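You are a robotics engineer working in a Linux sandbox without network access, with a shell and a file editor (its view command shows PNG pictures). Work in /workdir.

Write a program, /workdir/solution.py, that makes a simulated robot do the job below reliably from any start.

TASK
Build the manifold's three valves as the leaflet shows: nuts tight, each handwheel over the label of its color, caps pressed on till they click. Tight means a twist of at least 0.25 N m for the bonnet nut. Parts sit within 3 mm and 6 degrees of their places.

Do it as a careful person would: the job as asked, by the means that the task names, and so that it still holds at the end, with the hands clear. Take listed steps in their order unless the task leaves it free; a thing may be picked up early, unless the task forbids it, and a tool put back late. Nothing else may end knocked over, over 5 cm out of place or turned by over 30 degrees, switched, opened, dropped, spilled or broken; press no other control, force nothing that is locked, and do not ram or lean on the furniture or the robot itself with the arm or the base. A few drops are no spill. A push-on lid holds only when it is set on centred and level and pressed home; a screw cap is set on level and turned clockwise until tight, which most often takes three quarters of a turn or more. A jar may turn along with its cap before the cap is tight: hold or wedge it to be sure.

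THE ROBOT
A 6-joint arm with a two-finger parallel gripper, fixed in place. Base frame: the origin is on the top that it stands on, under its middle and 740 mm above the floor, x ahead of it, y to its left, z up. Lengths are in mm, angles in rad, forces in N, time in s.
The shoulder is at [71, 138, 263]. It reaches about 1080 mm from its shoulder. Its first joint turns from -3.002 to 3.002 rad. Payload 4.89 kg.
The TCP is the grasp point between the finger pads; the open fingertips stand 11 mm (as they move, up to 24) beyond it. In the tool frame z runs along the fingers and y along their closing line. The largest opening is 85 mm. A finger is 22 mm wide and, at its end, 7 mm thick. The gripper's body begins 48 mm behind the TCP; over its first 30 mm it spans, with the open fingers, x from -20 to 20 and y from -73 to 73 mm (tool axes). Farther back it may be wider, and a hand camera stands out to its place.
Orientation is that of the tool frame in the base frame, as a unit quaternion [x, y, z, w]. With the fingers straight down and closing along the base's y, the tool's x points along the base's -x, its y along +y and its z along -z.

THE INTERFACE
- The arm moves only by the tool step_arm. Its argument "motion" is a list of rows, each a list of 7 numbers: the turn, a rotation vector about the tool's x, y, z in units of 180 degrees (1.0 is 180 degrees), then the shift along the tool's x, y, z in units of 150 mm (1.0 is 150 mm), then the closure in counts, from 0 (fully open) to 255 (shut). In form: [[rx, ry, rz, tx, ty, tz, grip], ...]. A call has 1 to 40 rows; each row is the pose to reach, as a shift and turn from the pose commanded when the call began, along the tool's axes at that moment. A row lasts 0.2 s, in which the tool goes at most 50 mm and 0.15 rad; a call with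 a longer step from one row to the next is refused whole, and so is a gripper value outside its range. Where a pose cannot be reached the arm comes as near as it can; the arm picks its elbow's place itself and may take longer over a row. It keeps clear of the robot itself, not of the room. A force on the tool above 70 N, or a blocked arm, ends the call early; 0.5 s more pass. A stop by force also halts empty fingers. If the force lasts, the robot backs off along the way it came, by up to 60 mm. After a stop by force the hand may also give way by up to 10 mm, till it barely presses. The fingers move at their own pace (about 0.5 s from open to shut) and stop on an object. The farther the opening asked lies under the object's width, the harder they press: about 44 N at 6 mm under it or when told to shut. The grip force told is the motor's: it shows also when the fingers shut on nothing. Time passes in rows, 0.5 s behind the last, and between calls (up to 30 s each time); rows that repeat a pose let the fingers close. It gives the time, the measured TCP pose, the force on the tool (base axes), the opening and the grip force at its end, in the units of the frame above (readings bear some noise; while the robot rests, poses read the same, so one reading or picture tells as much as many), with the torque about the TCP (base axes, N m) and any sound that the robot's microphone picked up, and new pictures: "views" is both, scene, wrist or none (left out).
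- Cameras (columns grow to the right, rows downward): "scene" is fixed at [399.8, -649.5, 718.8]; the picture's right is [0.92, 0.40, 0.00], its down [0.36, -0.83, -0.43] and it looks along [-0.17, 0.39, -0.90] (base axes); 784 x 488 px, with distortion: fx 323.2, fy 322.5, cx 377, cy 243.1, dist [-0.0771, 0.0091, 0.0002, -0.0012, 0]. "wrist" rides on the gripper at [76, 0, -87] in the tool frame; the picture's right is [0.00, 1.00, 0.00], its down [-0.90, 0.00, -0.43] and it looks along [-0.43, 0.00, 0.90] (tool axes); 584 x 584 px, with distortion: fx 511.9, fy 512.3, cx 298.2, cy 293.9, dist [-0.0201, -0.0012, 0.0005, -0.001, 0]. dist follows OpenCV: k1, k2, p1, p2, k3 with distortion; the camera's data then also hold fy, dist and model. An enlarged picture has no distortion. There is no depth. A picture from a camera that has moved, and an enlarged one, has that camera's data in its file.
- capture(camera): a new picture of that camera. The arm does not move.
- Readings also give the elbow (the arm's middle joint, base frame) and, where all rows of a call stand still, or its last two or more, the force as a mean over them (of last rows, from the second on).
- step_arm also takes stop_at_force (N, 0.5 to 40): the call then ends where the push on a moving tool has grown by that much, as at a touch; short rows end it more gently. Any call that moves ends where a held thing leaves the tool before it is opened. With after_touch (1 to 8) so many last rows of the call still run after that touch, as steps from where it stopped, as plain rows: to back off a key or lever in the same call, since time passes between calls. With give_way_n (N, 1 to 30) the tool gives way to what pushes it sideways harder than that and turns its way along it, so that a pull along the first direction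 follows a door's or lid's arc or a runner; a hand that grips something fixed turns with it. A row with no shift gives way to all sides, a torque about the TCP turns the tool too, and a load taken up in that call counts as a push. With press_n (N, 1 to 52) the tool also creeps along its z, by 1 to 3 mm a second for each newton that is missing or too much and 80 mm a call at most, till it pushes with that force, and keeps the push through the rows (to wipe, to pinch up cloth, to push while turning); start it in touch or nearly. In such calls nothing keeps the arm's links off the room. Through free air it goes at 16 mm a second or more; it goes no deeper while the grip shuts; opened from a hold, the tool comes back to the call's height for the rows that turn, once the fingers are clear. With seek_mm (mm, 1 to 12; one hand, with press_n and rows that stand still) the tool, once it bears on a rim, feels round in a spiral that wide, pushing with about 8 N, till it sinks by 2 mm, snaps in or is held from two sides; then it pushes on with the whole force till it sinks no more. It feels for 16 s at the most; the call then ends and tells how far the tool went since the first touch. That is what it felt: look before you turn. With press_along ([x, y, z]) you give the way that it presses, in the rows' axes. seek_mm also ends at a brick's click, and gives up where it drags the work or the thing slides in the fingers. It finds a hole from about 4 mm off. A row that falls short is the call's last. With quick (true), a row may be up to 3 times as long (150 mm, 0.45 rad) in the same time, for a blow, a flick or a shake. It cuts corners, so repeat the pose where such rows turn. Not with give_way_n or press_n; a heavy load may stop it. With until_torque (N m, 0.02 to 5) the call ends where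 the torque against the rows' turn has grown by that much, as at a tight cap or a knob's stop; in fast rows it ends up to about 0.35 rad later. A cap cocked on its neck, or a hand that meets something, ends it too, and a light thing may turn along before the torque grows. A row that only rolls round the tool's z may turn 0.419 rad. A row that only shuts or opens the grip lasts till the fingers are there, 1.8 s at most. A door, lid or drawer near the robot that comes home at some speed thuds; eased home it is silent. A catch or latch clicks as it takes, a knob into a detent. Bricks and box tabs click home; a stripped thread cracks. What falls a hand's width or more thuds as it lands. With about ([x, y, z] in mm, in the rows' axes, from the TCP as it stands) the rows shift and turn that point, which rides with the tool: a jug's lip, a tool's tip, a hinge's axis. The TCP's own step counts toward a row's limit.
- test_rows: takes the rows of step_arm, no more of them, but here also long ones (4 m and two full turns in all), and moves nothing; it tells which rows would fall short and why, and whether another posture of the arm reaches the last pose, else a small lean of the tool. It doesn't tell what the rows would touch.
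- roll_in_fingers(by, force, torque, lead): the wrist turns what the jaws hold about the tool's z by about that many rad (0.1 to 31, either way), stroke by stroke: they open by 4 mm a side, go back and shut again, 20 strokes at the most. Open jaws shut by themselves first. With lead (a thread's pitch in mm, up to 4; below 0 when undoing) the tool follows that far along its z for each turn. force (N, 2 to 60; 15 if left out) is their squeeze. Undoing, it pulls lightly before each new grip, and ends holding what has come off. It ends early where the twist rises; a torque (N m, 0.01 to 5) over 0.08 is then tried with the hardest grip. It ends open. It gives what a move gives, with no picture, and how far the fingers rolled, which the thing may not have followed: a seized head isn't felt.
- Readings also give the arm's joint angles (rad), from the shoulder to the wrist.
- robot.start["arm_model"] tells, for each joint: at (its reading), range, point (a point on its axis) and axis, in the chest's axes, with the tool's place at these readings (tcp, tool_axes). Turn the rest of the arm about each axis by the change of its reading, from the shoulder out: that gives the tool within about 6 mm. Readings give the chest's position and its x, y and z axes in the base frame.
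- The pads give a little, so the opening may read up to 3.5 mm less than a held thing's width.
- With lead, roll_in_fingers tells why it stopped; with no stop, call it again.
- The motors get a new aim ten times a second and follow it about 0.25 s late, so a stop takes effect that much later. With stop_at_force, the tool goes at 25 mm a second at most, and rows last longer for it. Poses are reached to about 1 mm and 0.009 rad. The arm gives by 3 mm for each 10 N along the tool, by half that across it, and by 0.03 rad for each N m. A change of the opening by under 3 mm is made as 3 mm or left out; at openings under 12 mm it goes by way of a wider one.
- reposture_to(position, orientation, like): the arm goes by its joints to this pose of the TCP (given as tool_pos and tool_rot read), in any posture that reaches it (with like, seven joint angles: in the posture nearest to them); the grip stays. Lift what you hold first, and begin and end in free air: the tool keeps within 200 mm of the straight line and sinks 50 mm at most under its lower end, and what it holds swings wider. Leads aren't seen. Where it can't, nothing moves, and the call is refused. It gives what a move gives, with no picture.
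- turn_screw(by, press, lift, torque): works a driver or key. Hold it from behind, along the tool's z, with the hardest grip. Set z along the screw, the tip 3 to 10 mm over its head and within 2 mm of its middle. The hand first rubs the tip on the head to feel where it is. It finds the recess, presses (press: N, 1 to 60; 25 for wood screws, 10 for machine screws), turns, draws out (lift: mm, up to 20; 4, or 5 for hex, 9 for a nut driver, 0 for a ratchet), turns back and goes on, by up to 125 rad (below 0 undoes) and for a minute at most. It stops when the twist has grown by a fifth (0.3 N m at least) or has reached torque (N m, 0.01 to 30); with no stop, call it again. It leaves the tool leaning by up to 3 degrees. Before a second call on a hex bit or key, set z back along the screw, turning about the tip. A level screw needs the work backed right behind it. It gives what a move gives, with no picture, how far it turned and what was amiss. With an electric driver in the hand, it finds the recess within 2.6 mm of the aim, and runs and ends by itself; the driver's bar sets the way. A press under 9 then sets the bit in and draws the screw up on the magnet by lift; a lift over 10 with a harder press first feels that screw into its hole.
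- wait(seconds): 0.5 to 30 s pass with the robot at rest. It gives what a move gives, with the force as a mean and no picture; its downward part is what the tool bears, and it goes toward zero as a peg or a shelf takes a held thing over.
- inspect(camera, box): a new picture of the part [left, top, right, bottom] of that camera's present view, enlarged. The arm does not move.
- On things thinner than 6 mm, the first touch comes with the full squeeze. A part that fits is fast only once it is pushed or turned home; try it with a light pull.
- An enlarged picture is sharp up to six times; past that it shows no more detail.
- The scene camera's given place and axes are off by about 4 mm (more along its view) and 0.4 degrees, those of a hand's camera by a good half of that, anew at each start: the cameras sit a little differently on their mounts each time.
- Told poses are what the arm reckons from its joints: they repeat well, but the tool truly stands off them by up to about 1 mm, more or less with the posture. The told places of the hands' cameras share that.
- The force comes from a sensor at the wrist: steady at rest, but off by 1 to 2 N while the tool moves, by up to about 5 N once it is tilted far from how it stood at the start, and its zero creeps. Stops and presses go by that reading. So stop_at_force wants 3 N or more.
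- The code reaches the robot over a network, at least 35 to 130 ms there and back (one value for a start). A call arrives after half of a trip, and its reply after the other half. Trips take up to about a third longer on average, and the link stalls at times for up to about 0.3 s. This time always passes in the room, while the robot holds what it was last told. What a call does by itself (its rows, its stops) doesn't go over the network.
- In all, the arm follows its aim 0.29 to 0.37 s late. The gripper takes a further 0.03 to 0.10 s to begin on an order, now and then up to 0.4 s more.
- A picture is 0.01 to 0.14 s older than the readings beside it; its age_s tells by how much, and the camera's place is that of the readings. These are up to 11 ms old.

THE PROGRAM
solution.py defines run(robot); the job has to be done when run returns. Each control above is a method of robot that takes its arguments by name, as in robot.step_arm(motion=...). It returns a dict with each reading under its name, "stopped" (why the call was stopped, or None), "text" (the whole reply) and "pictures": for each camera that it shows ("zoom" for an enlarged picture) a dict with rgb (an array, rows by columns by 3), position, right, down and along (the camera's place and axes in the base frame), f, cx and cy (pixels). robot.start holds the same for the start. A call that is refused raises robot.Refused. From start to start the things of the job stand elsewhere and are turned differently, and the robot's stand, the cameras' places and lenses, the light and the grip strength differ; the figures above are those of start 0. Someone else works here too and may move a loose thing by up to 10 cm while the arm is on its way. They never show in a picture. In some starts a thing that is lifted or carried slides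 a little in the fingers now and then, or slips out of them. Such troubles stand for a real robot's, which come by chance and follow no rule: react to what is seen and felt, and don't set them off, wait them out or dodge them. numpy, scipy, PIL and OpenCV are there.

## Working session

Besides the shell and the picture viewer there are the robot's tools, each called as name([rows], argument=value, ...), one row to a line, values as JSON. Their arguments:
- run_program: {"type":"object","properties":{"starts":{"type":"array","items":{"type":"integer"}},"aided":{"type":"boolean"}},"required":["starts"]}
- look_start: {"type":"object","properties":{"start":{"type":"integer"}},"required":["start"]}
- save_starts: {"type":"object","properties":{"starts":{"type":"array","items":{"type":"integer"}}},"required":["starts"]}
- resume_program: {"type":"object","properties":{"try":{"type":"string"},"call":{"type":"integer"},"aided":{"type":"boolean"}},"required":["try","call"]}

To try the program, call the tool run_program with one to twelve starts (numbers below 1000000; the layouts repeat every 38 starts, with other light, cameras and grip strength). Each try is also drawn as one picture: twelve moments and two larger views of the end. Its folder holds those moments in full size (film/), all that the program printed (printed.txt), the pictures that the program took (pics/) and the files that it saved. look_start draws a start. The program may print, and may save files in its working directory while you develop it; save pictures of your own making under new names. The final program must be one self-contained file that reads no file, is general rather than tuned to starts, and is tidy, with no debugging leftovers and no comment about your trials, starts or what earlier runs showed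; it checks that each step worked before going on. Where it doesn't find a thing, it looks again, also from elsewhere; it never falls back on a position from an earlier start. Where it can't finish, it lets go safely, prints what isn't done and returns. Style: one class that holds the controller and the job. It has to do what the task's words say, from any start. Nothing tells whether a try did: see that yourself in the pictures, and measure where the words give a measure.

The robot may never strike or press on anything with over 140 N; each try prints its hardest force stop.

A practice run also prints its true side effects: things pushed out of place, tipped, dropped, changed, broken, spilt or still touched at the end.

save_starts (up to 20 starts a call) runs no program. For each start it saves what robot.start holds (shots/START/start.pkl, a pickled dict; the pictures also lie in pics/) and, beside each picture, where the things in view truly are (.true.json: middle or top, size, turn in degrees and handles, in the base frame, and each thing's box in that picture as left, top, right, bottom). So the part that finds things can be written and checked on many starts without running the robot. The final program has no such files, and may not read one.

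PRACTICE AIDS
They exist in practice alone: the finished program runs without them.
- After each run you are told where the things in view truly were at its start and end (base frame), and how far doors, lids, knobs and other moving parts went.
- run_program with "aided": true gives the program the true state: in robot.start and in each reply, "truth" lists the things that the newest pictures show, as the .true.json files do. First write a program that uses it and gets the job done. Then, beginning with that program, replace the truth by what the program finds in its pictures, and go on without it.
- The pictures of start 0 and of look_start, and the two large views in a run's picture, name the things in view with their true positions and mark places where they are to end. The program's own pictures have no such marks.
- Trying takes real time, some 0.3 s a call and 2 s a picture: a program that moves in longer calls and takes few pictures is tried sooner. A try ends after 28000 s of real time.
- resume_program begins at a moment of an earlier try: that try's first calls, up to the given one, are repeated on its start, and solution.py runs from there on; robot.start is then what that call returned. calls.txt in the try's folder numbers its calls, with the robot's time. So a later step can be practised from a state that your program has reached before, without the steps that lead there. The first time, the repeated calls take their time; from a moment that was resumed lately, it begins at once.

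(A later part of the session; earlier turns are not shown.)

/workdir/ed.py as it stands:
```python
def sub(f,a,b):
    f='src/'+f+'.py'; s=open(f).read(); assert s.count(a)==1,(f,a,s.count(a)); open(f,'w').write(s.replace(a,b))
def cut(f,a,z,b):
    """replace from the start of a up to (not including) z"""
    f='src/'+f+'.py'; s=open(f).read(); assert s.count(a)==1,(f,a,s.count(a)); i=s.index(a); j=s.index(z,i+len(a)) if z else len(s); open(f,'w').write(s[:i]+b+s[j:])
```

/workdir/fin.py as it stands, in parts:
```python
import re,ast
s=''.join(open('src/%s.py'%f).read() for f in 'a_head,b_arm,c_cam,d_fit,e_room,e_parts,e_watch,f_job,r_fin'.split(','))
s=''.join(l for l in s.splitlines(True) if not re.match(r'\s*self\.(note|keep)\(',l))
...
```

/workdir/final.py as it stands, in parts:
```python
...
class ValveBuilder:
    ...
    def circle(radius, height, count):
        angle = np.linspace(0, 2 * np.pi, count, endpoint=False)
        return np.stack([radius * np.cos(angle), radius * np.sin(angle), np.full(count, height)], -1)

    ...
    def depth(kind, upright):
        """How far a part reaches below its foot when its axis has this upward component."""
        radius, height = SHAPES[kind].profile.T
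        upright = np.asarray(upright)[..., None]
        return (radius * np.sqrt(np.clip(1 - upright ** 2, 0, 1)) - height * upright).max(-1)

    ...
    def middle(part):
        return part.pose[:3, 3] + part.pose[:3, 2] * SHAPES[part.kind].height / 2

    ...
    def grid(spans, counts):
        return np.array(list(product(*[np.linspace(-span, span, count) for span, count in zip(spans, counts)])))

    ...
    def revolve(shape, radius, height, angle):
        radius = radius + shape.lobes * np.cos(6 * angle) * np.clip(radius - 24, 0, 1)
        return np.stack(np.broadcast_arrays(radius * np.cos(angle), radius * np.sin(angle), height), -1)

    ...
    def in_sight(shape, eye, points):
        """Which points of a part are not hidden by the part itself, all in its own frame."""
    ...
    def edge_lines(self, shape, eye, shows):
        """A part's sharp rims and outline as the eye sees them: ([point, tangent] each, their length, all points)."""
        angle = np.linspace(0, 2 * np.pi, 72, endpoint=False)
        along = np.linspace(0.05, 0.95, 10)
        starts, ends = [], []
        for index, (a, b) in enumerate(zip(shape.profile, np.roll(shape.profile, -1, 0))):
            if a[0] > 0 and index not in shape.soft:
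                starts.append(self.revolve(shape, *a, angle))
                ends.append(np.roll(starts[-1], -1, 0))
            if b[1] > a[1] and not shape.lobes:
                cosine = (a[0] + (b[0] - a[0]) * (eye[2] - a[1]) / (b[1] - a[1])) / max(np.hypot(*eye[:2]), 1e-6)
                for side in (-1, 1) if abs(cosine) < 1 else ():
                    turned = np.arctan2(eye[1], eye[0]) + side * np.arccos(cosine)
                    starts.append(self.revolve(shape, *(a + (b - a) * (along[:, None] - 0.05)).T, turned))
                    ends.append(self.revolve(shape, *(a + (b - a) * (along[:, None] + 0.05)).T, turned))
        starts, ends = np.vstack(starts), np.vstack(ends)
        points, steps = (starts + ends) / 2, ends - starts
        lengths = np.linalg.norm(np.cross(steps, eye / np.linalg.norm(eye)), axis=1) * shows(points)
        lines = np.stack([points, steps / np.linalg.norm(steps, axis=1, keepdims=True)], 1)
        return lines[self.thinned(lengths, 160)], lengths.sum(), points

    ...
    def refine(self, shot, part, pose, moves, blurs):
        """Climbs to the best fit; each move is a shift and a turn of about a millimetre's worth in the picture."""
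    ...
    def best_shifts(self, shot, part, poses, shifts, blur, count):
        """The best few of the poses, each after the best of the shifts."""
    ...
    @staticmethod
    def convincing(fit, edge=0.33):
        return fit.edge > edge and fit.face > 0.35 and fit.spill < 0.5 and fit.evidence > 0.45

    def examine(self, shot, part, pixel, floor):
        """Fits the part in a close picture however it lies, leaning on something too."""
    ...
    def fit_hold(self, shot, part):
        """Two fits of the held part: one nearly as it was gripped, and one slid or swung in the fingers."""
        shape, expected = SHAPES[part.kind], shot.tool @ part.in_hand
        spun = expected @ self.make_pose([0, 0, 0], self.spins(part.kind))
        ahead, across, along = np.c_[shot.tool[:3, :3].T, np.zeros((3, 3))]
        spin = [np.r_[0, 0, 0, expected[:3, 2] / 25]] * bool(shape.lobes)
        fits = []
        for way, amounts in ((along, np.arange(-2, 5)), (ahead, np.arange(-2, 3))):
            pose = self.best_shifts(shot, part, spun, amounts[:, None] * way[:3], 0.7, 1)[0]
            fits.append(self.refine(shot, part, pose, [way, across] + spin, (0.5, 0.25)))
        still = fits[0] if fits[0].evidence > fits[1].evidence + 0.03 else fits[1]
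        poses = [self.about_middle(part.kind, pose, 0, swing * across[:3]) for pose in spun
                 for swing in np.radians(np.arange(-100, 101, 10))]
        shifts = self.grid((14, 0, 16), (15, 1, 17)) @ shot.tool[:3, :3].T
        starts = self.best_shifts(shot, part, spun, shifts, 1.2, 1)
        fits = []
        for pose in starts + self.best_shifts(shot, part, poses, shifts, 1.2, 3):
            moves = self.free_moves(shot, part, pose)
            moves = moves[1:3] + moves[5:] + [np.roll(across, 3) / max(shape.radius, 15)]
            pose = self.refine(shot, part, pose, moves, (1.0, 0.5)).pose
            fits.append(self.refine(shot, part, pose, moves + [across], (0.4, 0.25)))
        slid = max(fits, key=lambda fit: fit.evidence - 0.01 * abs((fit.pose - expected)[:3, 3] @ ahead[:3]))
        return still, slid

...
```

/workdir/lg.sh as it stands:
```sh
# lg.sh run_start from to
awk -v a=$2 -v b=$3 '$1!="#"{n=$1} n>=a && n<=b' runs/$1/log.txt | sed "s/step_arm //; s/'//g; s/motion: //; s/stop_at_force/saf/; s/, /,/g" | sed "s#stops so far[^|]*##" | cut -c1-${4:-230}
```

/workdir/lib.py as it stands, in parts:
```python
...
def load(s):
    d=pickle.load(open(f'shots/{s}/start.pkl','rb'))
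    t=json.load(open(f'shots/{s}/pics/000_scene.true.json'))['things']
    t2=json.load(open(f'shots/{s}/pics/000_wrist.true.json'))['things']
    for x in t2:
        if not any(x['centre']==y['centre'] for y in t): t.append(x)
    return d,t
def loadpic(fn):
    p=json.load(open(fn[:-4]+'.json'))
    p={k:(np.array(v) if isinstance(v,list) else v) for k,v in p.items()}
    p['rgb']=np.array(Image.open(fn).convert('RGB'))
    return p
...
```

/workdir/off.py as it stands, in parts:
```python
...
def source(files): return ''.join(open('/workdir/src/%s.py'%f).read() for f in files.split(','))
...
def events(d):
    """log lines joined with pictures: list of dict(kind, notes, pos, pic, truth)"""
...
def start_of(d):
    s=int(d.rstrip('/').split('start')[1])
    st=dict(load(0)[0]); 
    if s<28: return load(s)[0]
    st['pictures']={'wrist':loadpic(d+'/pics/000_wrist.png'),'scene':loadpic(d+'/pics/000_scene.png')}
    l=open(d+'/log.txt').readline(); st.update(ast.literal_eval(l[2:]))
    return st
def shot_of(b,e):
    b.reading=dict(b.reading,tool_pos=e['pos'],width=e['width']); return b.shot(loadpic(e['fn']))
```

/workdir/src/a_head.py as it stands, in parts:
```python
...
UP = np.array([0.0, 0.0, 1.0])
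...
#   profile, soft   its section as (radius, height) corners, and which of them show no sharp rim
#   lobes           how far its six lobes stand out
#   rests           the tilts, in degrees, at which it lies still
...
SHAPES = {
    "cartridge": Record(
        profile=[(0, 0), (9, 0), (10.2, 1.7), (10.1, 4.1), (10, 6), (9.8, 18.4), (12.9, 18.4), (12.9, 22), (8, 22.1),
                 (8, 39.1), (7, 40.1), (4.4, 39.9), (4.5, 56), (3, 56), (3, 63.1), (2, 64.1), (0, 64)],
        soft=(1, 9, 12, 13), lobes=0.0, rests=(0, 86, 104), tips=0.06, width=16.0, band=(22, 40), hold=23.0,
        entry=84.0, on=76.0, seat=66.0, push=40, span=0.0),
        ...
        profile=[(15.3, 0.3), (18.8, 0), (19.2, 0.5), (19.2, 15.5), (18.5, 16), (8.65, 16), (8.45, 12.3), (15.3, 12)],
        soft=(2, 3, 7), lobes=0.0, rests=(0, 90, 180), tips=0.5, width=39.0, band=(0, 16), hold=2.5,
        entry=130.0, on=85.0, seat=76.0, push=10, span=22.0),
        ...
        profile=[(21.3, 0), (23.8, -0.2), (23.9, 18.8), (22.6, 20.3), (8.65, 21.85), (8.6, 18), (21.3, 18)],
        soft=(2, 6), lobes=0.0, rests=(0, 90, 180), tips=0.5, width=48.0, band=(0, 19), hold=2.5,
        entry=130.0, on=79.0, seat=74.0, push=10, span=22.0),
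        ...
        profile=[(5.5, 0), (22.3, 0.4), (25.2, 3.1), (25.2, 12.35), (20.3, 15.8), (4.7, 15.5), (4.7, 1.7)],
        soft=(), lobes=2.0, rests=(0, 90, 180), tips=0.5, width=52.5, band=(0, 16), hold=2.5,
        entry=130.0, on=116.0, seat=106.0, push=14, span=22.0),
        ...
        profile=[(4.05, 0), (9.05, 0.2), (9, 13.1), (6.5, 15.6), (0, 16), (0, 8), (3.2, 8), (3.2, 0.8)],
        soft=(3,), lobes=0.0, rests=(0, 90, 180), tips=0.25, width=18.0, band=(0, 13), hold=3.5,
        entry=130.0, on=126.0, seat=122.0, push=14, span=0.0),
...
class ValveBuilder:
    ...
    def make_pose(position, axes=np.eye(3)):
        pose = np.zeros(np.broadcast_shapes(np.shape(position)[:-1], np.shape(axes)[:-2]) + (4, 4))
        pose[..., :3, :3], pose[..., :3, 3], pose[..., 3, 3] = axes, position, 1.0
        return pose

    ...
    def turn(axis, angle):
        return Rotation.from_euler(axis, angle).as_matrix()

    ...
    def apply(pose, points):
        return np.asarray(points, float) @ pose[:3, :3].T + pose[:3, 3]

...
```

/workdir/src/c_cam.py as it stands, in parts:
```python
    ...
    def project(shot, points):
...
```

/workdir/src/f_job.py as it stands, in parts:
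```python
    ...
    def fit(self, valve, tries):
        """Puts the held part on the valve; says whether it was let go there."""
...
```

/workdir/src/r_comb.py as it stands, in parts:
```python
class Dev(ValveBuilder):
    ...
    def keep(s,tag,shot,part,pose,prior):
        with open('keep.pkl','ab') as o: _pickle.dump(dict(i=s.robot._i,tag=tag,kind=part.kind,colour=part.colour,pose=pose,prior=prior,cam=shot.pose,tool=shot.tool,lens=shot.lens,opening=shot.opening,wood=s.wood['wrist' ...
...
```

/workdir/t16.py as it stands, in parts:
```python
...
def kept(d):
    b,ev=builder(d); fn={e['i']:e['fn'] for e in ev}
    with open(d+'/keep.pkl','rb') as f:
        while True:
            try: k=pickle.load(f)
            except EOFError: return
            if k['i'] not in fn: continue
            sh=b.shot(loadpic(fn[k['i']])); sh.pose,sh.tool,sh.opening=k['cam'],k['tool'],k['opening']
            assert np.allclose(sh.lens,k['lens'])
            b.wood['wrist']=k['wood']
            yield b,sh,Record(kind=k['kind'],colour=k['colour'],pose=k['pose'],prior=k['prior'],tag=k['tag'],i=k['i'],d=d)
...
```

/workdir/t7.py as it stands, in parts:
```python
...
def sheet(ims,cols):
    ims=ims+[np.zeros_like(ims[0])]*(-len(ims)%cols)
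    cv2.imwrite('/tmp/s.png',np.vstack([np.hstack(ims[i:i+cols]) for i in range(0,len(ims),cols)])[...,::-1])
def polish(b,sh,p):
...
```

```bash
cd /workdir; cat t16.py; cat > t30.py <<'EOF'
from off import *
import cv2
exec(source('a_head,b_arm,c_cam,d_fit,e_room,e_parts,e_watch,f_job'))
d='runs/044_start64'
class Rb: start=start_of(d)
class B(ValveBuilder):
    def note(s,*a): pass
b=B(Rb)
ks=[]
with open(d+'/keep.pkl','rb') as f:
    while True:
        try: ks.append(pickle.load(f))
        except EOFError: break
b.camera=np.linalg.inv(ks[-1]['tool'])@ks[-1]['cam']; b.wood['wrist']=ks[-1]['wood']
ev={e['i']:e for e in events(d)}
ims=[]
for i in (414,417,447,450,453,462,471):
    shot=shot_of(b,ev[i]); part=Record(kind='cap',colour=None)
    mid=np.array([637.5,6.3,9.05]); row=[]
    for yaw in (-0.16,np.pi-0.16):
        ax=b.turn('z',yaw)@b.turn('y',np.pi/2); pose=b.make_pose(mid-8*ax[:,2],ax)
        pose=b.best_shifts(shot,part,[pose],b.grid((4,4,0),(9,9,1)),1.0,1)[0]
        f=b.refine(shot,part,pose,list(np.eye(6)[:2])+[np.r_[0,0,0,UP/25]],(1.0,.5,.25))
        row.append(np.round([*f.pose[:2,3],f.edge,f.face,f.evidence],2).tolist())
        im=np.ascontiguousarray(shot.rgb[...,::-1]).astype(np.uint8)
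        eye=b.apply(np.linalg.inv(f.pose),shot.pose[:3,3]); sh=SHAPES['cap']
        lines=b.edge_lines(sh,eye,lambda p:b.in_sight(sh,eye,p))[0]
        for p in b.project(shot,b.apply(f.pose,lines[:,0])): cv2.circle(im,tuple(np.int32(p)),2,(0,0,255),-1)
        c=np.int32(b.project(shot,mid)); r=int(20*shot.lens[0,0]/np.linalg.norm(mid-shot.pose[:3,3]))
        ims.append(cv2.resize(im[max(c[1]-r,0):c[1]+r,max(c[0]-r,0):c[0]+r],(210,210)))
    f=b.examine(shot,part,b.project(shot,mid),0)
    print(i,row,'examine',np.round(f.pose[:2,3],1))
cv2.imwrite('/tmp/s.png',np.vstack([np.hstack(ims[0::2]),np.hstack(ims[1::2])]))
EOF
python3 t30.py
```

```text
from t7 import *
import sys
def kept(d):
    b,ev=builder(d); fn={e['i']:e['fn'] for e in ev}
    with open(d+'/keep.pkl','rb') as f:
        while True:
            try: k=pickle.load(f)
            except EOFError: return
            if k['i'] not in fn: continue
            sh=b.shot(loadpic(fn[k['i']])); sh.pose,sh.tool,sh.opening=k['cam'],k['tool'],k['opening']
            assert np.allclose(sh.lens,k['lens'])
            b.wood['wrist']=k['wood']
            yield b,sh,Record(kind=k['kind'],colour=k['colour'],pose=k['pose'],prior=k['prior'],tag=k['tag'],i=k['i'],d=d)
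if __name__=='__main__':
  k=sys.argv[1]; S=SHAPES[k]; D=[]
  for d in sorted(glob.glob('runs/027_*')):
    for b,sh,p in kept(d):
        if p.kind==k and p.pose[2,2]>0.995 and np.linalg.norm((p.pose-p.prior)[:3,3])<(1.2 if p.tag=='hold' else 9): D.append((b,sh,p))
  D=D[::max(1,len(D)//30)]
  print(len(D),sum(p.tag=='hold' for _,_,p in D))
  def pol(b,sh,p,steps):
    b.held=p if p.tag=='hold' else None
    for blur,st in steps:
        sc=b.part_matcher(sh,p,p.pose,blur); P=p.pose
        f=lambda x: b.shifted(P@b.make_pose([0,0,0],b.turn('z',x[:,2]/25*bool(S.lobes))),np.c_[x[:,:2],0*x[:,0]])
        x,q=b.climb(lambda x:sc(f(x)),[0]*3,[st]*3,4); p.pose=f(x[None])[0]
    return sc(p.pose[None],True)[0][0]
  for b,sh,p in D:
    if k=='wheel':
        c=[p.pose@b.make_pose([0,0,0],b.turn('z',a)) for a in np.radians(np.arange(0,60,6))]
        p.pose=max(c,key=lambda q:b.part_matcher(sh,p,q,1.0)(q[None])[0])
    pol(b,sh,p,((1,1),(.4,.5)))
  ang=np.linspace(0,2*np.pi,72,endpoint=False)
  def ring(i,G,tag=None):
    tot=np.zeros(len(G)); n=0
    for b,sh,p in D:
        if tag and p.tag!=tag: continue
        eye=b.apply(np.linalg.inv(p.pose),sh.pose[:3,3]); P=b.revolve(S,*S.profile[i],ang); T=b.revolve(S,*S.profile[i],ang+.01)
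        vis=b.in_sight(S,eye,P)
        if p.tag=='hold': vis&=np.abs(b.apply(np.linalg.inv(sh.tool)@p.pose,P)[:,1])<sh.opening/2-.3
        if vis.sum()<3: continue
        t=b.project(sh,b.apply(p.pose,T[vis]))-b.project(sh,b.apply(p.pose,P[vis])); a=2*np.arctan2(t[:,1],t[:,0]); w=-np.c_[np.cos(a),np.sin(a)]
        Q=b.revolve(S,S.profile[i,0]+G[:,:1],S.profile[i,1]+G[:,1:],ang[vis])
        tot+=np.nan_to_num(b.lookup(sh,b.edges(sh,0.9*1.4),b.apply(p.pose,Q))*w).sum((1,2)); n+=vis.sum()
    return tot/max(n,1)
  q0=np.mean([pol(b,sh,p,((.25,.3),)) for b,sh,p in D])
  for it in range(4):
    G=D[0][0].grid((0.6,0.9),(13,13)); res=[]
    for i in range(len(S.profile)):
        if S.profile[i,0]==0: res.append(0); continue
        r=ring(i,G); j=(r-0.01*(G**2).sum(1)).argmax(); res.append(r[j])
        if i not in S.soft and r[j]>0.2: S.profile[i]+=G[j]
    q=[pol(b,sh,p,((.4,.5),(.25,.3))) for b,sh,p in D]
  print(k,round(q0,2),np.round(np.mean(q),2),[(round(float(a),2),round(float(z),2),round(float(r),2)) for (a,z),r in zip(S.profile,res)])
  print('shift',np.round([np.mean([(p.pose-p.prior)[:3,3]@sh.tool[:3,:3] for b,sh,p in D if p.tag==t],0) for t in('hover','hold')],2).tolist())
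414 [[629.74, 7.92, 0.62, 0.92, 0.8], [645.32, 5.4, 0.37, 0.95, 0.61]] examine [629.7   7.9]
417 [[629.87, 7.28, 0.72, 0.79, 0.72], [643.01, 5.12, 0.57, 0.81, 0.72]] examine [643.    5.1]
447 [[629.99, 7.55, 0.74, 0.82, 0.93], [643.07, 5.49, 0.79, 0.83, 0.84]] examine [630.    7.5]
450 [[630.13, 7.06, 0.73, 0.71, 0.68], [643.26, 4.91, 0.55, 0.79, 0.7]] examine [643.3   4.9]
453 [[630.08, 7.38, 0.73, 0.81, 0.91], [643.15, 5.32, 0.77, 0.84, 0.83]] examine [630.1   7.4]
462 [[630.15, 7.72, 0.66, 0.91, 0.75], [643.26, 5.58, 0.53, 0.84, 0.69]] examine [630.1   7.7]
471 [[630.96, 7.13, 0.59, 0.92, 0.78], [644.27, 5.55, 0.59, 0.85, 0.67]] examine [630.9   7.1]
```

View /tmp/s.png

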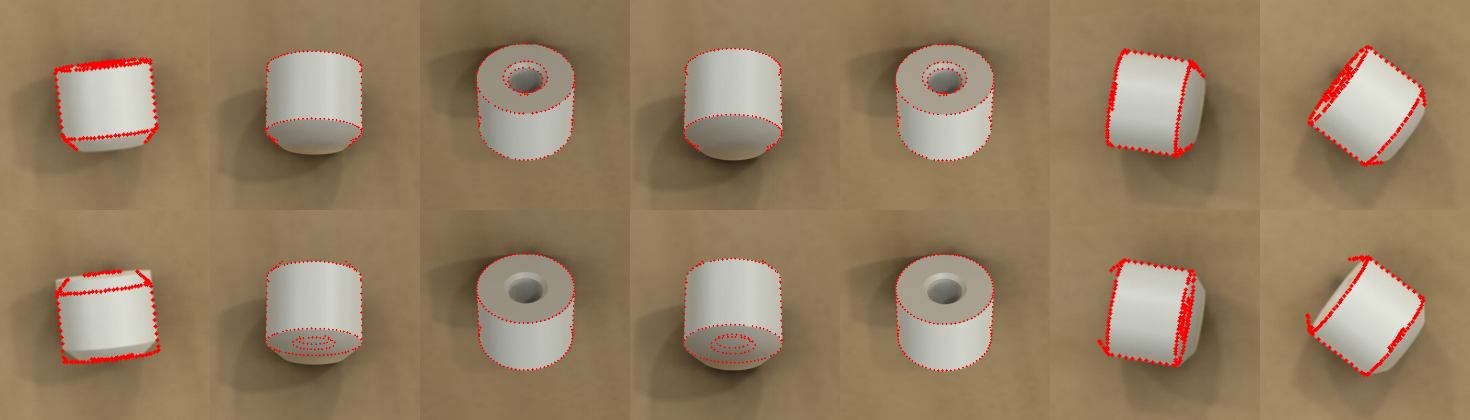

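```bash
cd /workdir; grep -c "^# rake" runs/*/log.txt | grep -v ":0"; python3 - <<'EOF'
import glob,re,ast
rows=[]
for f in sorted(glob.glob('runs/03[5-9]_*/log.txt')+glob.glob('runs/04*/log.txt')):
    for l in open(f):
        m=re.match(r'# identify (\w+) (\[.*?\]) (\S+) (\[.*?\])',l)
        if m:
            e,fa,sp,ev=ast.literal_eval(m.group(4))
            if e>.33 and fa>.35 and sp<.5 and ev>.45: rows.append((f.split('/')[1],m.group(1),[round(v) for v in ast.literal_eval(m.group(2))],m.group(3),e,fa,sp,ev))
print(len(rows))
for r in rows:
    if r[6]>.12 or r[7]<.53: print(*r)
EOF
```

```text
runs/038_start17/log.txt:2
runs/039_start55/log.txt:1
runs/041_start29/log.txt:2
runs/044_start64/log.txt:2
787
038_start25 nut [319, -546, 0] 1.0 0.42 0.64 0.0 0.52
038_start9 nut [522, -674, 0] 1.0 0.43 0.64 0.0 0.46
039_start40 cartridge [307, -516, 0] 1.0 0.47 0.51 0.0 0.49
039_start48 cover [413, 355, 0] 1.0 0.68 0.94 0.35 0.55
039_start50 cover [-49, -512, 0] 1.0 0.73 0.92 0.37 0.63
039_start53 cartridge [213, -822, 0] 1.0 0.64 0.87 0.17 0.79
039_start55 nut [238, -532, 29] -1.0 0.51 0.95 0.16 0.76
039_start57 wheel [98, -239, 0] 1.0 0.39 0.58 0.0 0.46
041_start29 cover [310, -373, 0] 1.0 0.72 0.91 0.37 0.66
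042_start105 cover [308, -373, 0] 1.0 0.74 0.91 0.42 0.63
042_start105 cap [638, -422, 9] 0.0 0.35 1.0 0.25 0.52
042_start29 cover [310, -373, 0] 1.0 0.72 0.91 0.37 0.64
042_start67 cover [308, -372, 0] 1.0 0.72 0.93 0.25 0.81
042_start67 cover [409, -370, 0] 1.0 0.68 0.87 0.46 0.47
042_start67 cap [638, -421, 9] 0.0 0.35 1.0 0.25 0.53
044_start33 cap [266, -406, 0] 1.0 0.76 0.87 0.33 0.66
044_start60 wheel [62, -561, 0] 1.0 0.49 0.43 0.0 0.51
044_start62 cap [-284, -314, 9] 0.0 0.39 0.99 0.43 0.5
044_start62 cover [-21, -218, 24] 0.0 0.44 1.0 0.39 0.56
044_start65 cartridge [327, 751, 0] 1.0 0.6 0.86 0.19 0.75
```

```bash
cd /workdir; for r in 038_start17 039_start55; do echo == $r; grep -B4 -A13 "^# rake" runs/$r/log.txt | grep -v "test_rows\|examine\|inspect" | sed "s/step_arm //; s/'//g; s/motion: //; s/stop_at_force/saf/; s/, /,/g" | cut -c1-170; done
```

```text
== 038_start17
# station True [-2.61,316.53,-95.85,0.42,0.8,-1.02] 42.0 [-1.47,-15.77,28.35]
# NOWAY cover [-193.11,-497.59,0.2]
# rake [-2.09,330.9,-84.35,0.67,-0.46,1.79] [-77.94,45.0,0.0] 23.7
# rake [-2.07,321.39,-96.36,0.82,-0.51,-1.67] [-90.0,0.0,0.0] 27.86
304 {18} 862.0 [-133.5,-473.1,74.5] [-3.6,1.4,-1.6] [-0.22,-0.17,0.31] 0.0 28.3 
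305 {6} 863.9 [-183.9,-486.7,95.7] [-4.9,0.4,-1.1] [-0.1,-0.27,0.31] 0.0 28.0 
306 {20,saf: 4} 868.6 [-184.1,-486.6,42.2] [-5.5,0.5,0.0] [-0.12,-0.39,0.38] 0.0 27.9 stopped in row 20: the force on the tool changed by as much as was asked; the comman
307 {1} 869.5 [-184.1,-486.5,42.2] [-6.0,0.9,7.6] [-0.13,-0.34,0.39] 0.0 27.9 
308 {23,saf: 15} 874.8 [-274.5,-486.4,41.0] [-2.7,0.8,3.6] [-0.18,-0.23,0.36] 0.0 28.2 
309 {7} 876.9 [-274.5,-486.3,66.6] [-5.1,0.4,-1.5] [-0.12,-0.27,0.3] 0.0 28.3 
311 {18} 911.3 [-92.9,-542.5,237.3] [-6.1,0.0,-1.6] [-0.05,-0.44,0.1] 0.0 28.4 
312 {14,views: wrist} 914.8 [82.1,-380.3,354.1] [-1.0,-2.1,-1.9] [0.37,-0.11,-0.07] 0.0 28.6 
314 {11,views: wrist} 941.9 [-64.3,-498.3,353.2] [-3.3,0.0,-2.3] [0.1,-0.11,-0.09] 0.0 27.8 
== 039_start55
# identify cartridge [135.98,-714.07,18.18] -0.24 [0.48,0.98,0.0,0.75]
# pick cartridge [135.98,-714.07,18.18] -0.24
# NOWAY cartridge [135.98,-714.07,18.18]
# rake [-1.8,565.21,71.15,0.0,0.3,0.23] [22.5,38.97,0.0] 14.86
156 {19} 272.9 [110.4,-695.2,102.8] [0.2,-0.6,0.0] [0.06,0.0,0.04] 0.0 27.6 
157 {20,saf: 4} 277.8 [111.2,-694.7,48.3] [-0.8,0.1,-0.5] [-0.02,-0.17,0.02] 0.0 27.4 stopped in row 20: the force on the tool changed by as much as was asked; the comman
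158 {1} 279.0 [110.7,-695.4,48.2] [-0.9,-0.4,4.1] [-0.03,-0.17,0.03] 0.0 24.2 
159 {12,saf: 15} 282.2 [134.0,-655.2,45.2] [-0.4,-0.1,0.0] [0.0,-0.1,0.03] 0.0 27.3 
160 {7} 284.4 [133.9,-655.4,73.8] [0.0,-0.7,-0.8] [0.08,-0.08,0.01] 0.0 27.0 
162 {9,views: wrist} 287.3 [103.3,-667.0,309.3] [-0.3,0.1,-0.8] [-0.02,-0.11,-0.02] 0.0 27.4 
# identify cap [130.33,-687.19,52.34] 0.24 [0.67,0.98,0.0,0.79]
```

```bash
cd /workdir; rm -rf src_v9; cp -r src src_v9; cat > /tmp/e.py <<'EOF'
from ed import *
sub('e_parts','''            if a[0] > 0 and index not in shape.soft:
                starts.append(self.revolve(shape, *a, angle))
                ends.append(np.roll(starts[-1], -1, 0))
''','''            if a[0] > 0:
                rim, sides = self.revolve(shape, *a, angle), (a - shape.profile[index - 1], b - a)
                outward = eye[0] * np.cos(angle) + eye[1] * np.sin(angle) - a[0]
                facing = [outward * rise - (eye[2] - a[1]) * run for run, rise in sides]
                sharp = (facing[0] * facing[1] < 0) | (index not in shape.soft)
                starts.append(rim[sharp])
                ends.append(np.roll(rim, -1, 0)[sharp])
''')
sub('e_parts','''        return fit.edge > edge and fit.face > 0.35 and fit.spill < 0.5 and fit.evidence > 0.45''',
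'''        return fit.edge > max(edge, 0.33 + fit.spill / 2) and fit.face > 0.35 and fit.evidence > 0.45''')
sub('e_parts','def convincing(fit, edge=0.33)','def convincing(fit, edge=0.0)')
EOF
PYTHONPATH=. python3 /tmp/e.py; python3 t30.py
cat > t31.py <<'EOF'
from off import *
import cv2
from multiprocessing import Pool
def cls(dir):
    g={}; exec(''.join(open('%s/%s.py'%(dir,f)).read() for f in 'a_head,b_arm,c_cam,d_fit,e_room,e_parts,e_watch,f_job'.split(',')),g)
    return type('B',(g['ValveBuilder'],),{'note':lambda s,*a:None}),g
(Old,g0),(New,g)=cls(sys.argv[1]),cls('src'); Record=g['Record']
def one(d):
    class Rb: start=start_of(d)
    bs=[Old(Rb),New(Rb)]; fn={e['i']:e['fn'] for e in events(d)}; ks=[]; out=[]
    with open(d+'/keep.pkl','rb') as f:
        while True:
            try: ks.append(pickle.load(f))
            except EOFError: break
    for n,k in enumerate(ks):
        if k['i'] not in fn or (k['pose'][2,2]>0.99 and n%5): continue
        res=[]
        for b in bs:
            sh=b.shot(loadpic(fn[k['i']])); sh.pose,sh.tool,sh.opening=k['cam'],k['tool'],k['opening']; b.wood['wrist']=k['wood']
            p=Record(kind=k['kind'],colour=k['colour'],pose=k['prior'])
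            if k['tag']=='hover':
                b.held=None; fl=k['pose'][2,3]-b.depth(p.kind,k['pose'][2,2]); fl=min((0,14,18),key=lambda v:abs(v-fl))
                f=b.examine(sh,p,b.project(sh,b.middle(p)),fl); res.append((f.pose,f.edge,f.evidence))
            else:
                b.held=p; p.in_hand=np.linalg.inv(sh.tool)@k['prior']; a,c=b.fit_hold(sh,p); f=a if c.evidence<a.evidence+.06 else c; res.append((f.pose,f.edge,f.evidence))
        out.append((d[5:],k['i'],k['tag'],k['kind'],k['pose'][2,2],(res[1][0]-res[0][0])[:3,3]@k['tool'][:3,:3],np.degrees(np.arccos(min(1,res[0][0][:3,2]@res[1][0][:3,2]))),res[0][1:],res[1][1:]))
    return out
if __name__=='__main__':
    ds=sorted(glob.glob('runs/042_*')+glob.glob('runs/039_*'))
    R=sum(Pool(2).map(one,ds),[]); pickle.dump(R,open('/tmp/R.pkl','wb'))
    for tag in('hover','hold'):
        for kind in g['SHAPES']:
            for up in (True,False):
                r=[x for x in R if x[2]==tag and x[3]==kind and (x[4]>.99)==up]
                if r: print(tag,kind,'up' if up else 'lying',len(r),'mean',np.round(np.median([x[5] for x in r],0),2),'p90',np.round(np.percentile([np.linalg.norm(x[5]) for x in r],90),2),np.round(np.mean([x[7] for x in r],0),2),np.round(np.mean([x[8] for x in r],0),2))
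    for x in R:
        if np.linalg.norm(x[5])>1.2 or x[6]>8: print(*x[:4],round(x[4],2),np.round(x[5],1),round(x[6]),np.round(x[7],2),np.round(x[8],2))
EOF
OMP_NUM_THREADS=1 timeout 560 python3 t31.py src_v9
```

```text
414 [[629.82, 7.93, 0.64, 0.92, 0.84], [645.22, 5.41, 0.38, 0.95, 0.62]] examine [629.8   7.9]
417 [[629.87, 7.27, 0.75, 0.79, 0.77], [643.04, 5.1, 0.53, 0.81, 0.7]] examine [629.9   7.3]
447 [[629.99, 7.55, 0.74, 0.82, 0.93], [643.06, 5.48, 0.79, 0.83, 0.86]] examine [630.    7.5]
450 [[630.11, 7.06, 0.74, 0.72, 0.73], [643.33, 4.89, 0.51, 0.78, 0.67]] examine [630.1   7. ]
453 [[630.08, 7.38, 0.73, 0.81, 0.91], [643.13, 5.28, 0.77, 0.84, 0.84]] examine [630.1   7.4]
462 [[630.24, 7.75, 0.68, 0.91, 0.8], [643.28, 5.6, 0.49, 0.84, 0.67]] examine [630.2   7.7]
471 [[630.96, 7.13, 0.61, 0.92, 0.82], [646.26, 5.22, 0.39, 0.93, 0.61]] examine [631.    7.1]
hover cartridge up 26 mean [0.01 0.01 0.  ] p90 0.06 [0.61 0.85] [0.61 0.87]
hover cartridge lying 14 mean [0.01 0.   0.  ] p90 0.37 [0.58 0.85] [0.58 0.89]
hover nut up 15 mean [ 0.  0. -0.] p90 0.04 [0.65 0.95] [0.6  1.02]
hover nut lying 12 mean [-0.   -0.07  0.  ] p90 0.26 [0.58 0.87] [0.56 0.93]
hover cover up 16 mean [ 0.01 -0.   -0.  ] p90 0.06 [0.79 1.04] [0.66 1.03]
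hover wheel up 18 mean [0. 0. 0.] p90 0.0 [0.67 0.98] [0.67 0.98]
hover wheel lying 1 mean [0. 0. 0.] p90 0.0 [0.57 0.88] [0.57 0.88]
hover cap up 17 mean [0. 0. 0.] p90 0.0 [0.85 0.89] [0.85 0.89]
hold cartridge up 21 mean [-0.  0. -0.] p90 0.08 [0.62 0.65] [0.58 0.64]
hold cartridge lying 8 mean [ 0.03  0.06 -0.  ] p90 3.14 [0.42 0.62] [0.42 0.63]
hold nut up 13 mean [-0.    0.01  0.  ] p90 0.74 [0.61 0.88] [0.59 0.97]
hold nut lying 3 mean [-0.01 -0.   -0.  ] p90 0.14 [0.58 0.82] [0.58 0.83]
hold cover up 15 mean [0. 0. 0.] p90 0.39 [0.58 0.81] [0.55 0.82]
hold wheel up 21 mean [0. 0. 0.] p90 0.0 [0.6  0.83] [0.6  0.83]
hold wheel lying 1 mean [0. 0. 0.] p90 0.0 [0.71 0.97] [0.71 0.97]
hold cap up 13 mean [0. 0. 0.] p90 0.0 [0.66 0.47] [0.66 0.47]
039_start53 151 hold cartridge 0.1 [ 1.   0.1 -1.8] 2 [0.58 0.66] [0.56 0.66]
039_start53 161 hover cartridge 0.07 [ 1.4 -0.1 -1. ] 5 [0.54 0.83] [0.55 0.86]
042_start61 94 hold cartridge 0.96 [ 1.6  0.2 -2.6] 1 [0.21 0.58] [0.24 0.56]
042_start61 104 hold cartridge 0.94 [-1.2  0.1  3.3] 1 [0.23 0.58] [0.22 0.57]
042_start65 141 hold cartridge 1.0 [ 0.9  0.  -2.8] 1 [0.59 0.62] [0.42 0.5 ]
```

```bash
cd /workdir; cat > t32.py <<'EOF'
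import sys; sys.argv=[0,'src_v9']
from t31 import *
ims=[[],[]]
def get(d,i=None,kind=None,tag=None):
    class Rb: start=start_of(d)
    fn={e['i']:e['fn'] for e in events(d)}
    with open(d+'/keep.pkl','rb') as f:
        while True:
            k=pickle.load(f)
            if k['i']==i or (k['kind'],k['tag'])==(kind,tag): return Rb,k,fn[k['i']]
for a in (('runs/042_start65',141),('runs/042_start61',94),('runs/042_start65',None,'cover','hover'),('runs/042_start65',None,'nut','hover')):
    Rb,k,fn=get(*a)
    for j,(C,G) in enumerate(((Old,g0),(New,g))):
        b=C(Rb); sh=b.shot(loadpic(fn)); sh.pose,sh.tool,sh.opening=k['cam'],k['tool'],k['opening']; b.wood['wrist']=k['wood']
        p=Record(kind=k['kind'],colour=k['colour'],pose=k['prior']); S=G['SHAPES'][p.kind]
        if k['tag']=='hold':
            b.held=p; p.in_hand=np.linalg.inv(sh.tool)@k['prior']; fs=b.fit_hold(sh,p); f=fs[0] if fs[1].evidence<fs[0].evidence+.06 else fs[1]
            print(a,j,[(np.round((x.pose-k['prior'])[:3,3]@sh.tool[:3,:3],1).tolist(),round(x.edge,2),round(x.evidence,2)) for x in fs])
        else: f=b.examine(sh,p,b.project(sh,b.middle(p)),0)
        im=np.ascontiguousarray(np.clip(1.3*sh.rgb[...,::-1],0,255)).astype(np.uint8); eye=b.apply(np.linalg.inv(f.pose),sh.pose[:3,3])
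        for q in b.project(sh,b.apply(f.pose,b.edge_lines(S,eye,lambda p:b.in_sight(S,eye,p))[0][:,0])): cv2.circle(im,tuple(np.int32(q)),2,(0,0,255),-1)
        ims[j].append(cv2.resize(im,(380,380),interpolation=cv2.INTER_AREA))
cv2.imwrite('/tmp/s.png',np.vstack([np.hstack(r) for r in ims]))
EOF
python3 t32.py
```

```text
('runs/042_start65', 141) 0 [([2.6, -0.0, 0.0], np.float64(0.42), np.float64(0.49)), ([1.7, -0.1, 2.8], np.float64(0.59), np.float64(0.62))]
('runs/042_start65', 141) 1 [([2.6, -0.1, 0.0], np.float64(0.42), np.float64(0.5)), ([-3.2, -0.2, 6.9], np.float64(0.4), np.float64(0.49))]
('runs/042_start61', 94) 0 [([0.1, 0.0, 0.0], np.float64(0.02), np.float64(0.23)), ([0.3, -0.1, 17.7], np.float64(0.21), np.float64(0.58))]
('runs/042_start61', 94) 1 [([0.1, 0.0, 0.0], np.float64(0.01), np.float64(0.22)), ([1.9, 0.2, 15.1], np.float64(0.24), np.float64(0.56))]
```

View /tmp/s.png

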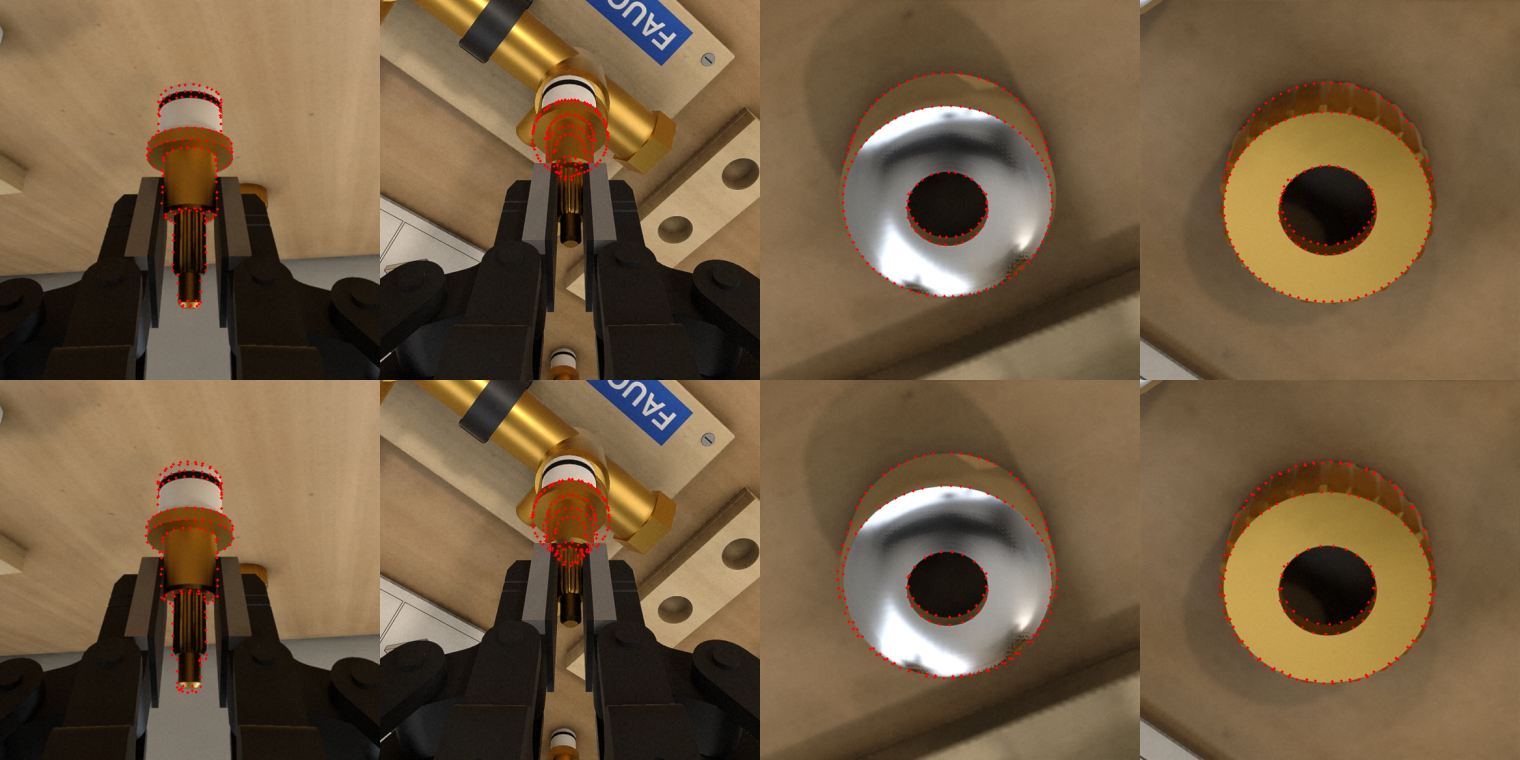

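```bash
cd /workdir; cat > /tmp/e.py <<'EOF'
from ed import *
sub('e_parts','''            if a[0] > 0:
''','''            if a[0] > 0 and index not in shape.soft:
''')
sub('e_parts','(index not in shape.soft)\n','(index != shape.dome)\n')
sub('a_head','''#   lobes           how far''','''#   dome            the corner that shows only where it forms the outline
#   lobes           how far''')
cut('a_head','        soft=(1, 9, 12, 13)','    "nut"','''        soft=(1, 9, 12, 13), dome=None, lobes=0.0, rests=(0, 86, 104), tips=0.06, width=16.0, band=(22, 40), hold=23.0,
        entry=84.0, on=76.0, seat=66.0, push=40, span=0.0),
''')
sub('a_head','soft=(2, 3, 7), ','soft=(2, 3, 7), dome=None, ')
sub('a_head','soft=(2, 6), ','soft=(2, 6), dome=None, ')
sub('a_head','soft=(), ','soft=(), dome=None, ')
sub('a_head','soft=(3,), ','soft=(), dome=3, ')
sub('e_parts','''        shifts = self.grid((14, 0, 16), (15, 1, 17)) @ shot.tool[:3, :3].T
''','''        slide = int(max(16, shape.height / 2))
        shifts = self.grid((14, 0, slide), (15, 1, slide + 1)) @ shot.tool[:3, :3].T
''')
EOF
PYTHONPATH=. python3 /tmp/e.py; python3 t30.py | cut -c1-140; python3 t32.py; sh lg.sh 042_start61 90 112 150
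```

```text
414 [[629.82, 7.93, 0.64, 0.92, 0.84], [645.22, 5.41, 0.38, 0.95, 0.62]] examine [629.8   7.9]
417 [[629.87, 7.27, 0.75, 0.79, 0.77], [643.04, 5.1, 0.53, 0.81, 0.7]] examine [629.9   7.3]
447 [[629.99, 7.55, 0.74, 0.82, 0.93], [643.06, 5.48, 0.79, 0.83, 0.86]] examine [630.    7.5]
450 [[630.11, 7.06, 0.74, 0.72, 0.73], [643.33, 4.89, 0.51, 0.78, 0.67]] examine [630.1   7. ]
453 [[630.08, 7.38, 0.73, 0.81, 0.91], [643.13, 5.28, 0.77, 0.84, 0.84]] examine [630.1   7.4]
462 [[630.24, 7.75, 0.68, 0.91, 0.8], [643.28, 5.6, 0.49, 0.84, 0.67]] examine [630.2   7.7]
471 [[630.96, 7.13, 0.61, 0.92, 0.82], [646.26, 5.22, 0.39, 0.93, 0.61]] examine [631.    7.1]
('runs/042_start65', 141) 0 [([2.6, -0.0, 0.0], np.float64(0.42), np.float64(0.49)), ([1.7, -0.1, 2.8], np.float64(0.59), np.float64(0.62))]
('runs/042_start65', 141) 1 [([2.6, -0.0, 0.0], np.float64(0.42), np.float64(0.49)), ([1.7, -0.1, 2.8], np.float64(0.59), np.float64(0.62))]
('runs/042_start61', 94) 0 [([0.1, 0.0, 0.0], np.float64(0.02), np.float64(0.23)), ([0.3, -0.1, 17.7], np.float64(0.21), np.float64(0.58))]
('runs/042_start61', 94) 1 [([0.1, 0.0, 0.0], np.float64(0.02), np.float64(0.23)), ([-4.0, -0.6, 32.4], np.float64(0.29), np.float64(0.58))]
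90 {2} 116.4 [431.5,-145.8,47.3] [-0.1,0.1,0.7] [-0.02,0.0,0.0] 16.0 35.4 
91 {11} 119.3 [430.5,-145.1,121.7] [-0.1,-0.3,-0.4] [0.03,-0.01,0.0] 9.2 35.7 
92 test_rows {7}  every row is in reach
93 {7} 121.6 [520.2,-300.3,154.6] [0.1,0.2,0.0] [-0.05,0.02,0.01] 8.8 35.8 
94 inspect {camera: wrist,box: [71,140,514,584]}  1.30 times; it has an f,cx and cy of its own
# hold cartridge [0.14,0.01,0.0,0.0,0.02,0.23] [0.34,-0.08,17.66,16.6,0.21,0.58]
# SLID
95 {2} 123.4 [522.2,-302.2,152.5] [2.9,-1.8,14.0] [-0.17,0.02,0.04] 8.8 35.6 
96 {2} 124.6 [523.2,-302.6,147.1] [6.7,-4.3,36.5] [-0.1,0.0,0.03] 8.8 35.7 
97 {12,saf: 5} 125.7 [523.1,-302.6,147.2] [-0.1,-0.3,1.5] [0.05,0.06,0.02] 8.8 36.2 stopped in row 3: the force on the tool changed by as much as was 
# lowered [3.05,-2.72,99.89]
98 {9,press_n: 40,press_along: [0.014378616908277304,-0.0022984183121328074,0.9998939807044882],give_way_n: 1} 128.3 [528.8,-309.3,144.0] [6.4,-7.7,36
99 {10} 131.0 [526.8,-306.8,146.1] [4.2,-5.0,9.4] [-0.25,-0.21,0.01] 8.8 35.6 
100 {11,saf: 5} 132.1 [526.9,-306.9,146.0] [0.0,-0.2,0.9] [-0.03,-0.04,0.0] 8.8 35.7 stopped in row 3: the force on the tool changed by as much as was
# lowered [6.02,-6.33,98.71]
101 {4} 133.7 [526.6,-306.9,155.5] [0.6,0.4,-0.3] [-0.07,0.09,0.01] 8.8 35.1 
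# RETRY
102 test_rows {2}  every row is in reach
103 {2} 135.0 [520.7,-300.2,154.8] [0.7,0.0,0.1] [0.0,0.09,0.0] 8.8 35.9 
104 inspect {camera: wrist,box: [71,140,514,584]}  1.30 times; it has an f,cx and cy of its own
# hold cartridge [3.69,-0.92,0.0,0.0,0.08,0.26] [-3.52,-0.22,20.33,20.58,0.23,0.58]
# SLID
105 {2} 136.9 [520.9,-300.9,148.6] [-0.2,0.5,7.3] [0.12,0.19,0.02] 8.8 35.9 
106 {2} 138.0 [522.0,-302.1,147.8] [2.3,-1.6,31.5] [0.26,0.18,-0.01] 8.8 36.1 
107 {12,saf: 5} 139.2 [522.3,-302.6,147.8] [-0.2,0.6,1.7] [0.03,0.08,0.01] 8.8 35.7 stopped in row 3: the force on the tool changed by as much as was 
# lowered [2.08,-2.64,100.5]
108 {9,press_n: 40,press_along: [0.010754215368365884,-0.0006061248617215144,0.9999419880495383],give_way_n: 1} 141.7 [527.7,-309.6,143.9] [7.0,-7.2,3
109 {10} 144.5 [523.7,-304.2,141.1] [-0.5,0.5,-0.2] [-0.09,-0.08,0.0] 8.8 36.2 
110 {10,saf: 5} 145.8 [523.5,-304.2,139.3] [-0.3,0.3,0.4] [0.01,0.01,0.01] 8.8 35.8 stopped in row 3: the force on the tool changed by as much as was 
# lowered [1.97,-3.01,92.05]
111 {9,press_n: 40,press_along: [-0.02694134706735337,0.0037501875093754666,0.999629981499075],seek_mm: 3} 163.2 [523.2,-304.2,132.9] [3.1,2.9,7.5] [0
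112 {2} 164.3 [522.7,-304.9,133.5] [2.7,1.5,3.6] [-0.03,-0.12,-0.03] 8.8 35.8 
```

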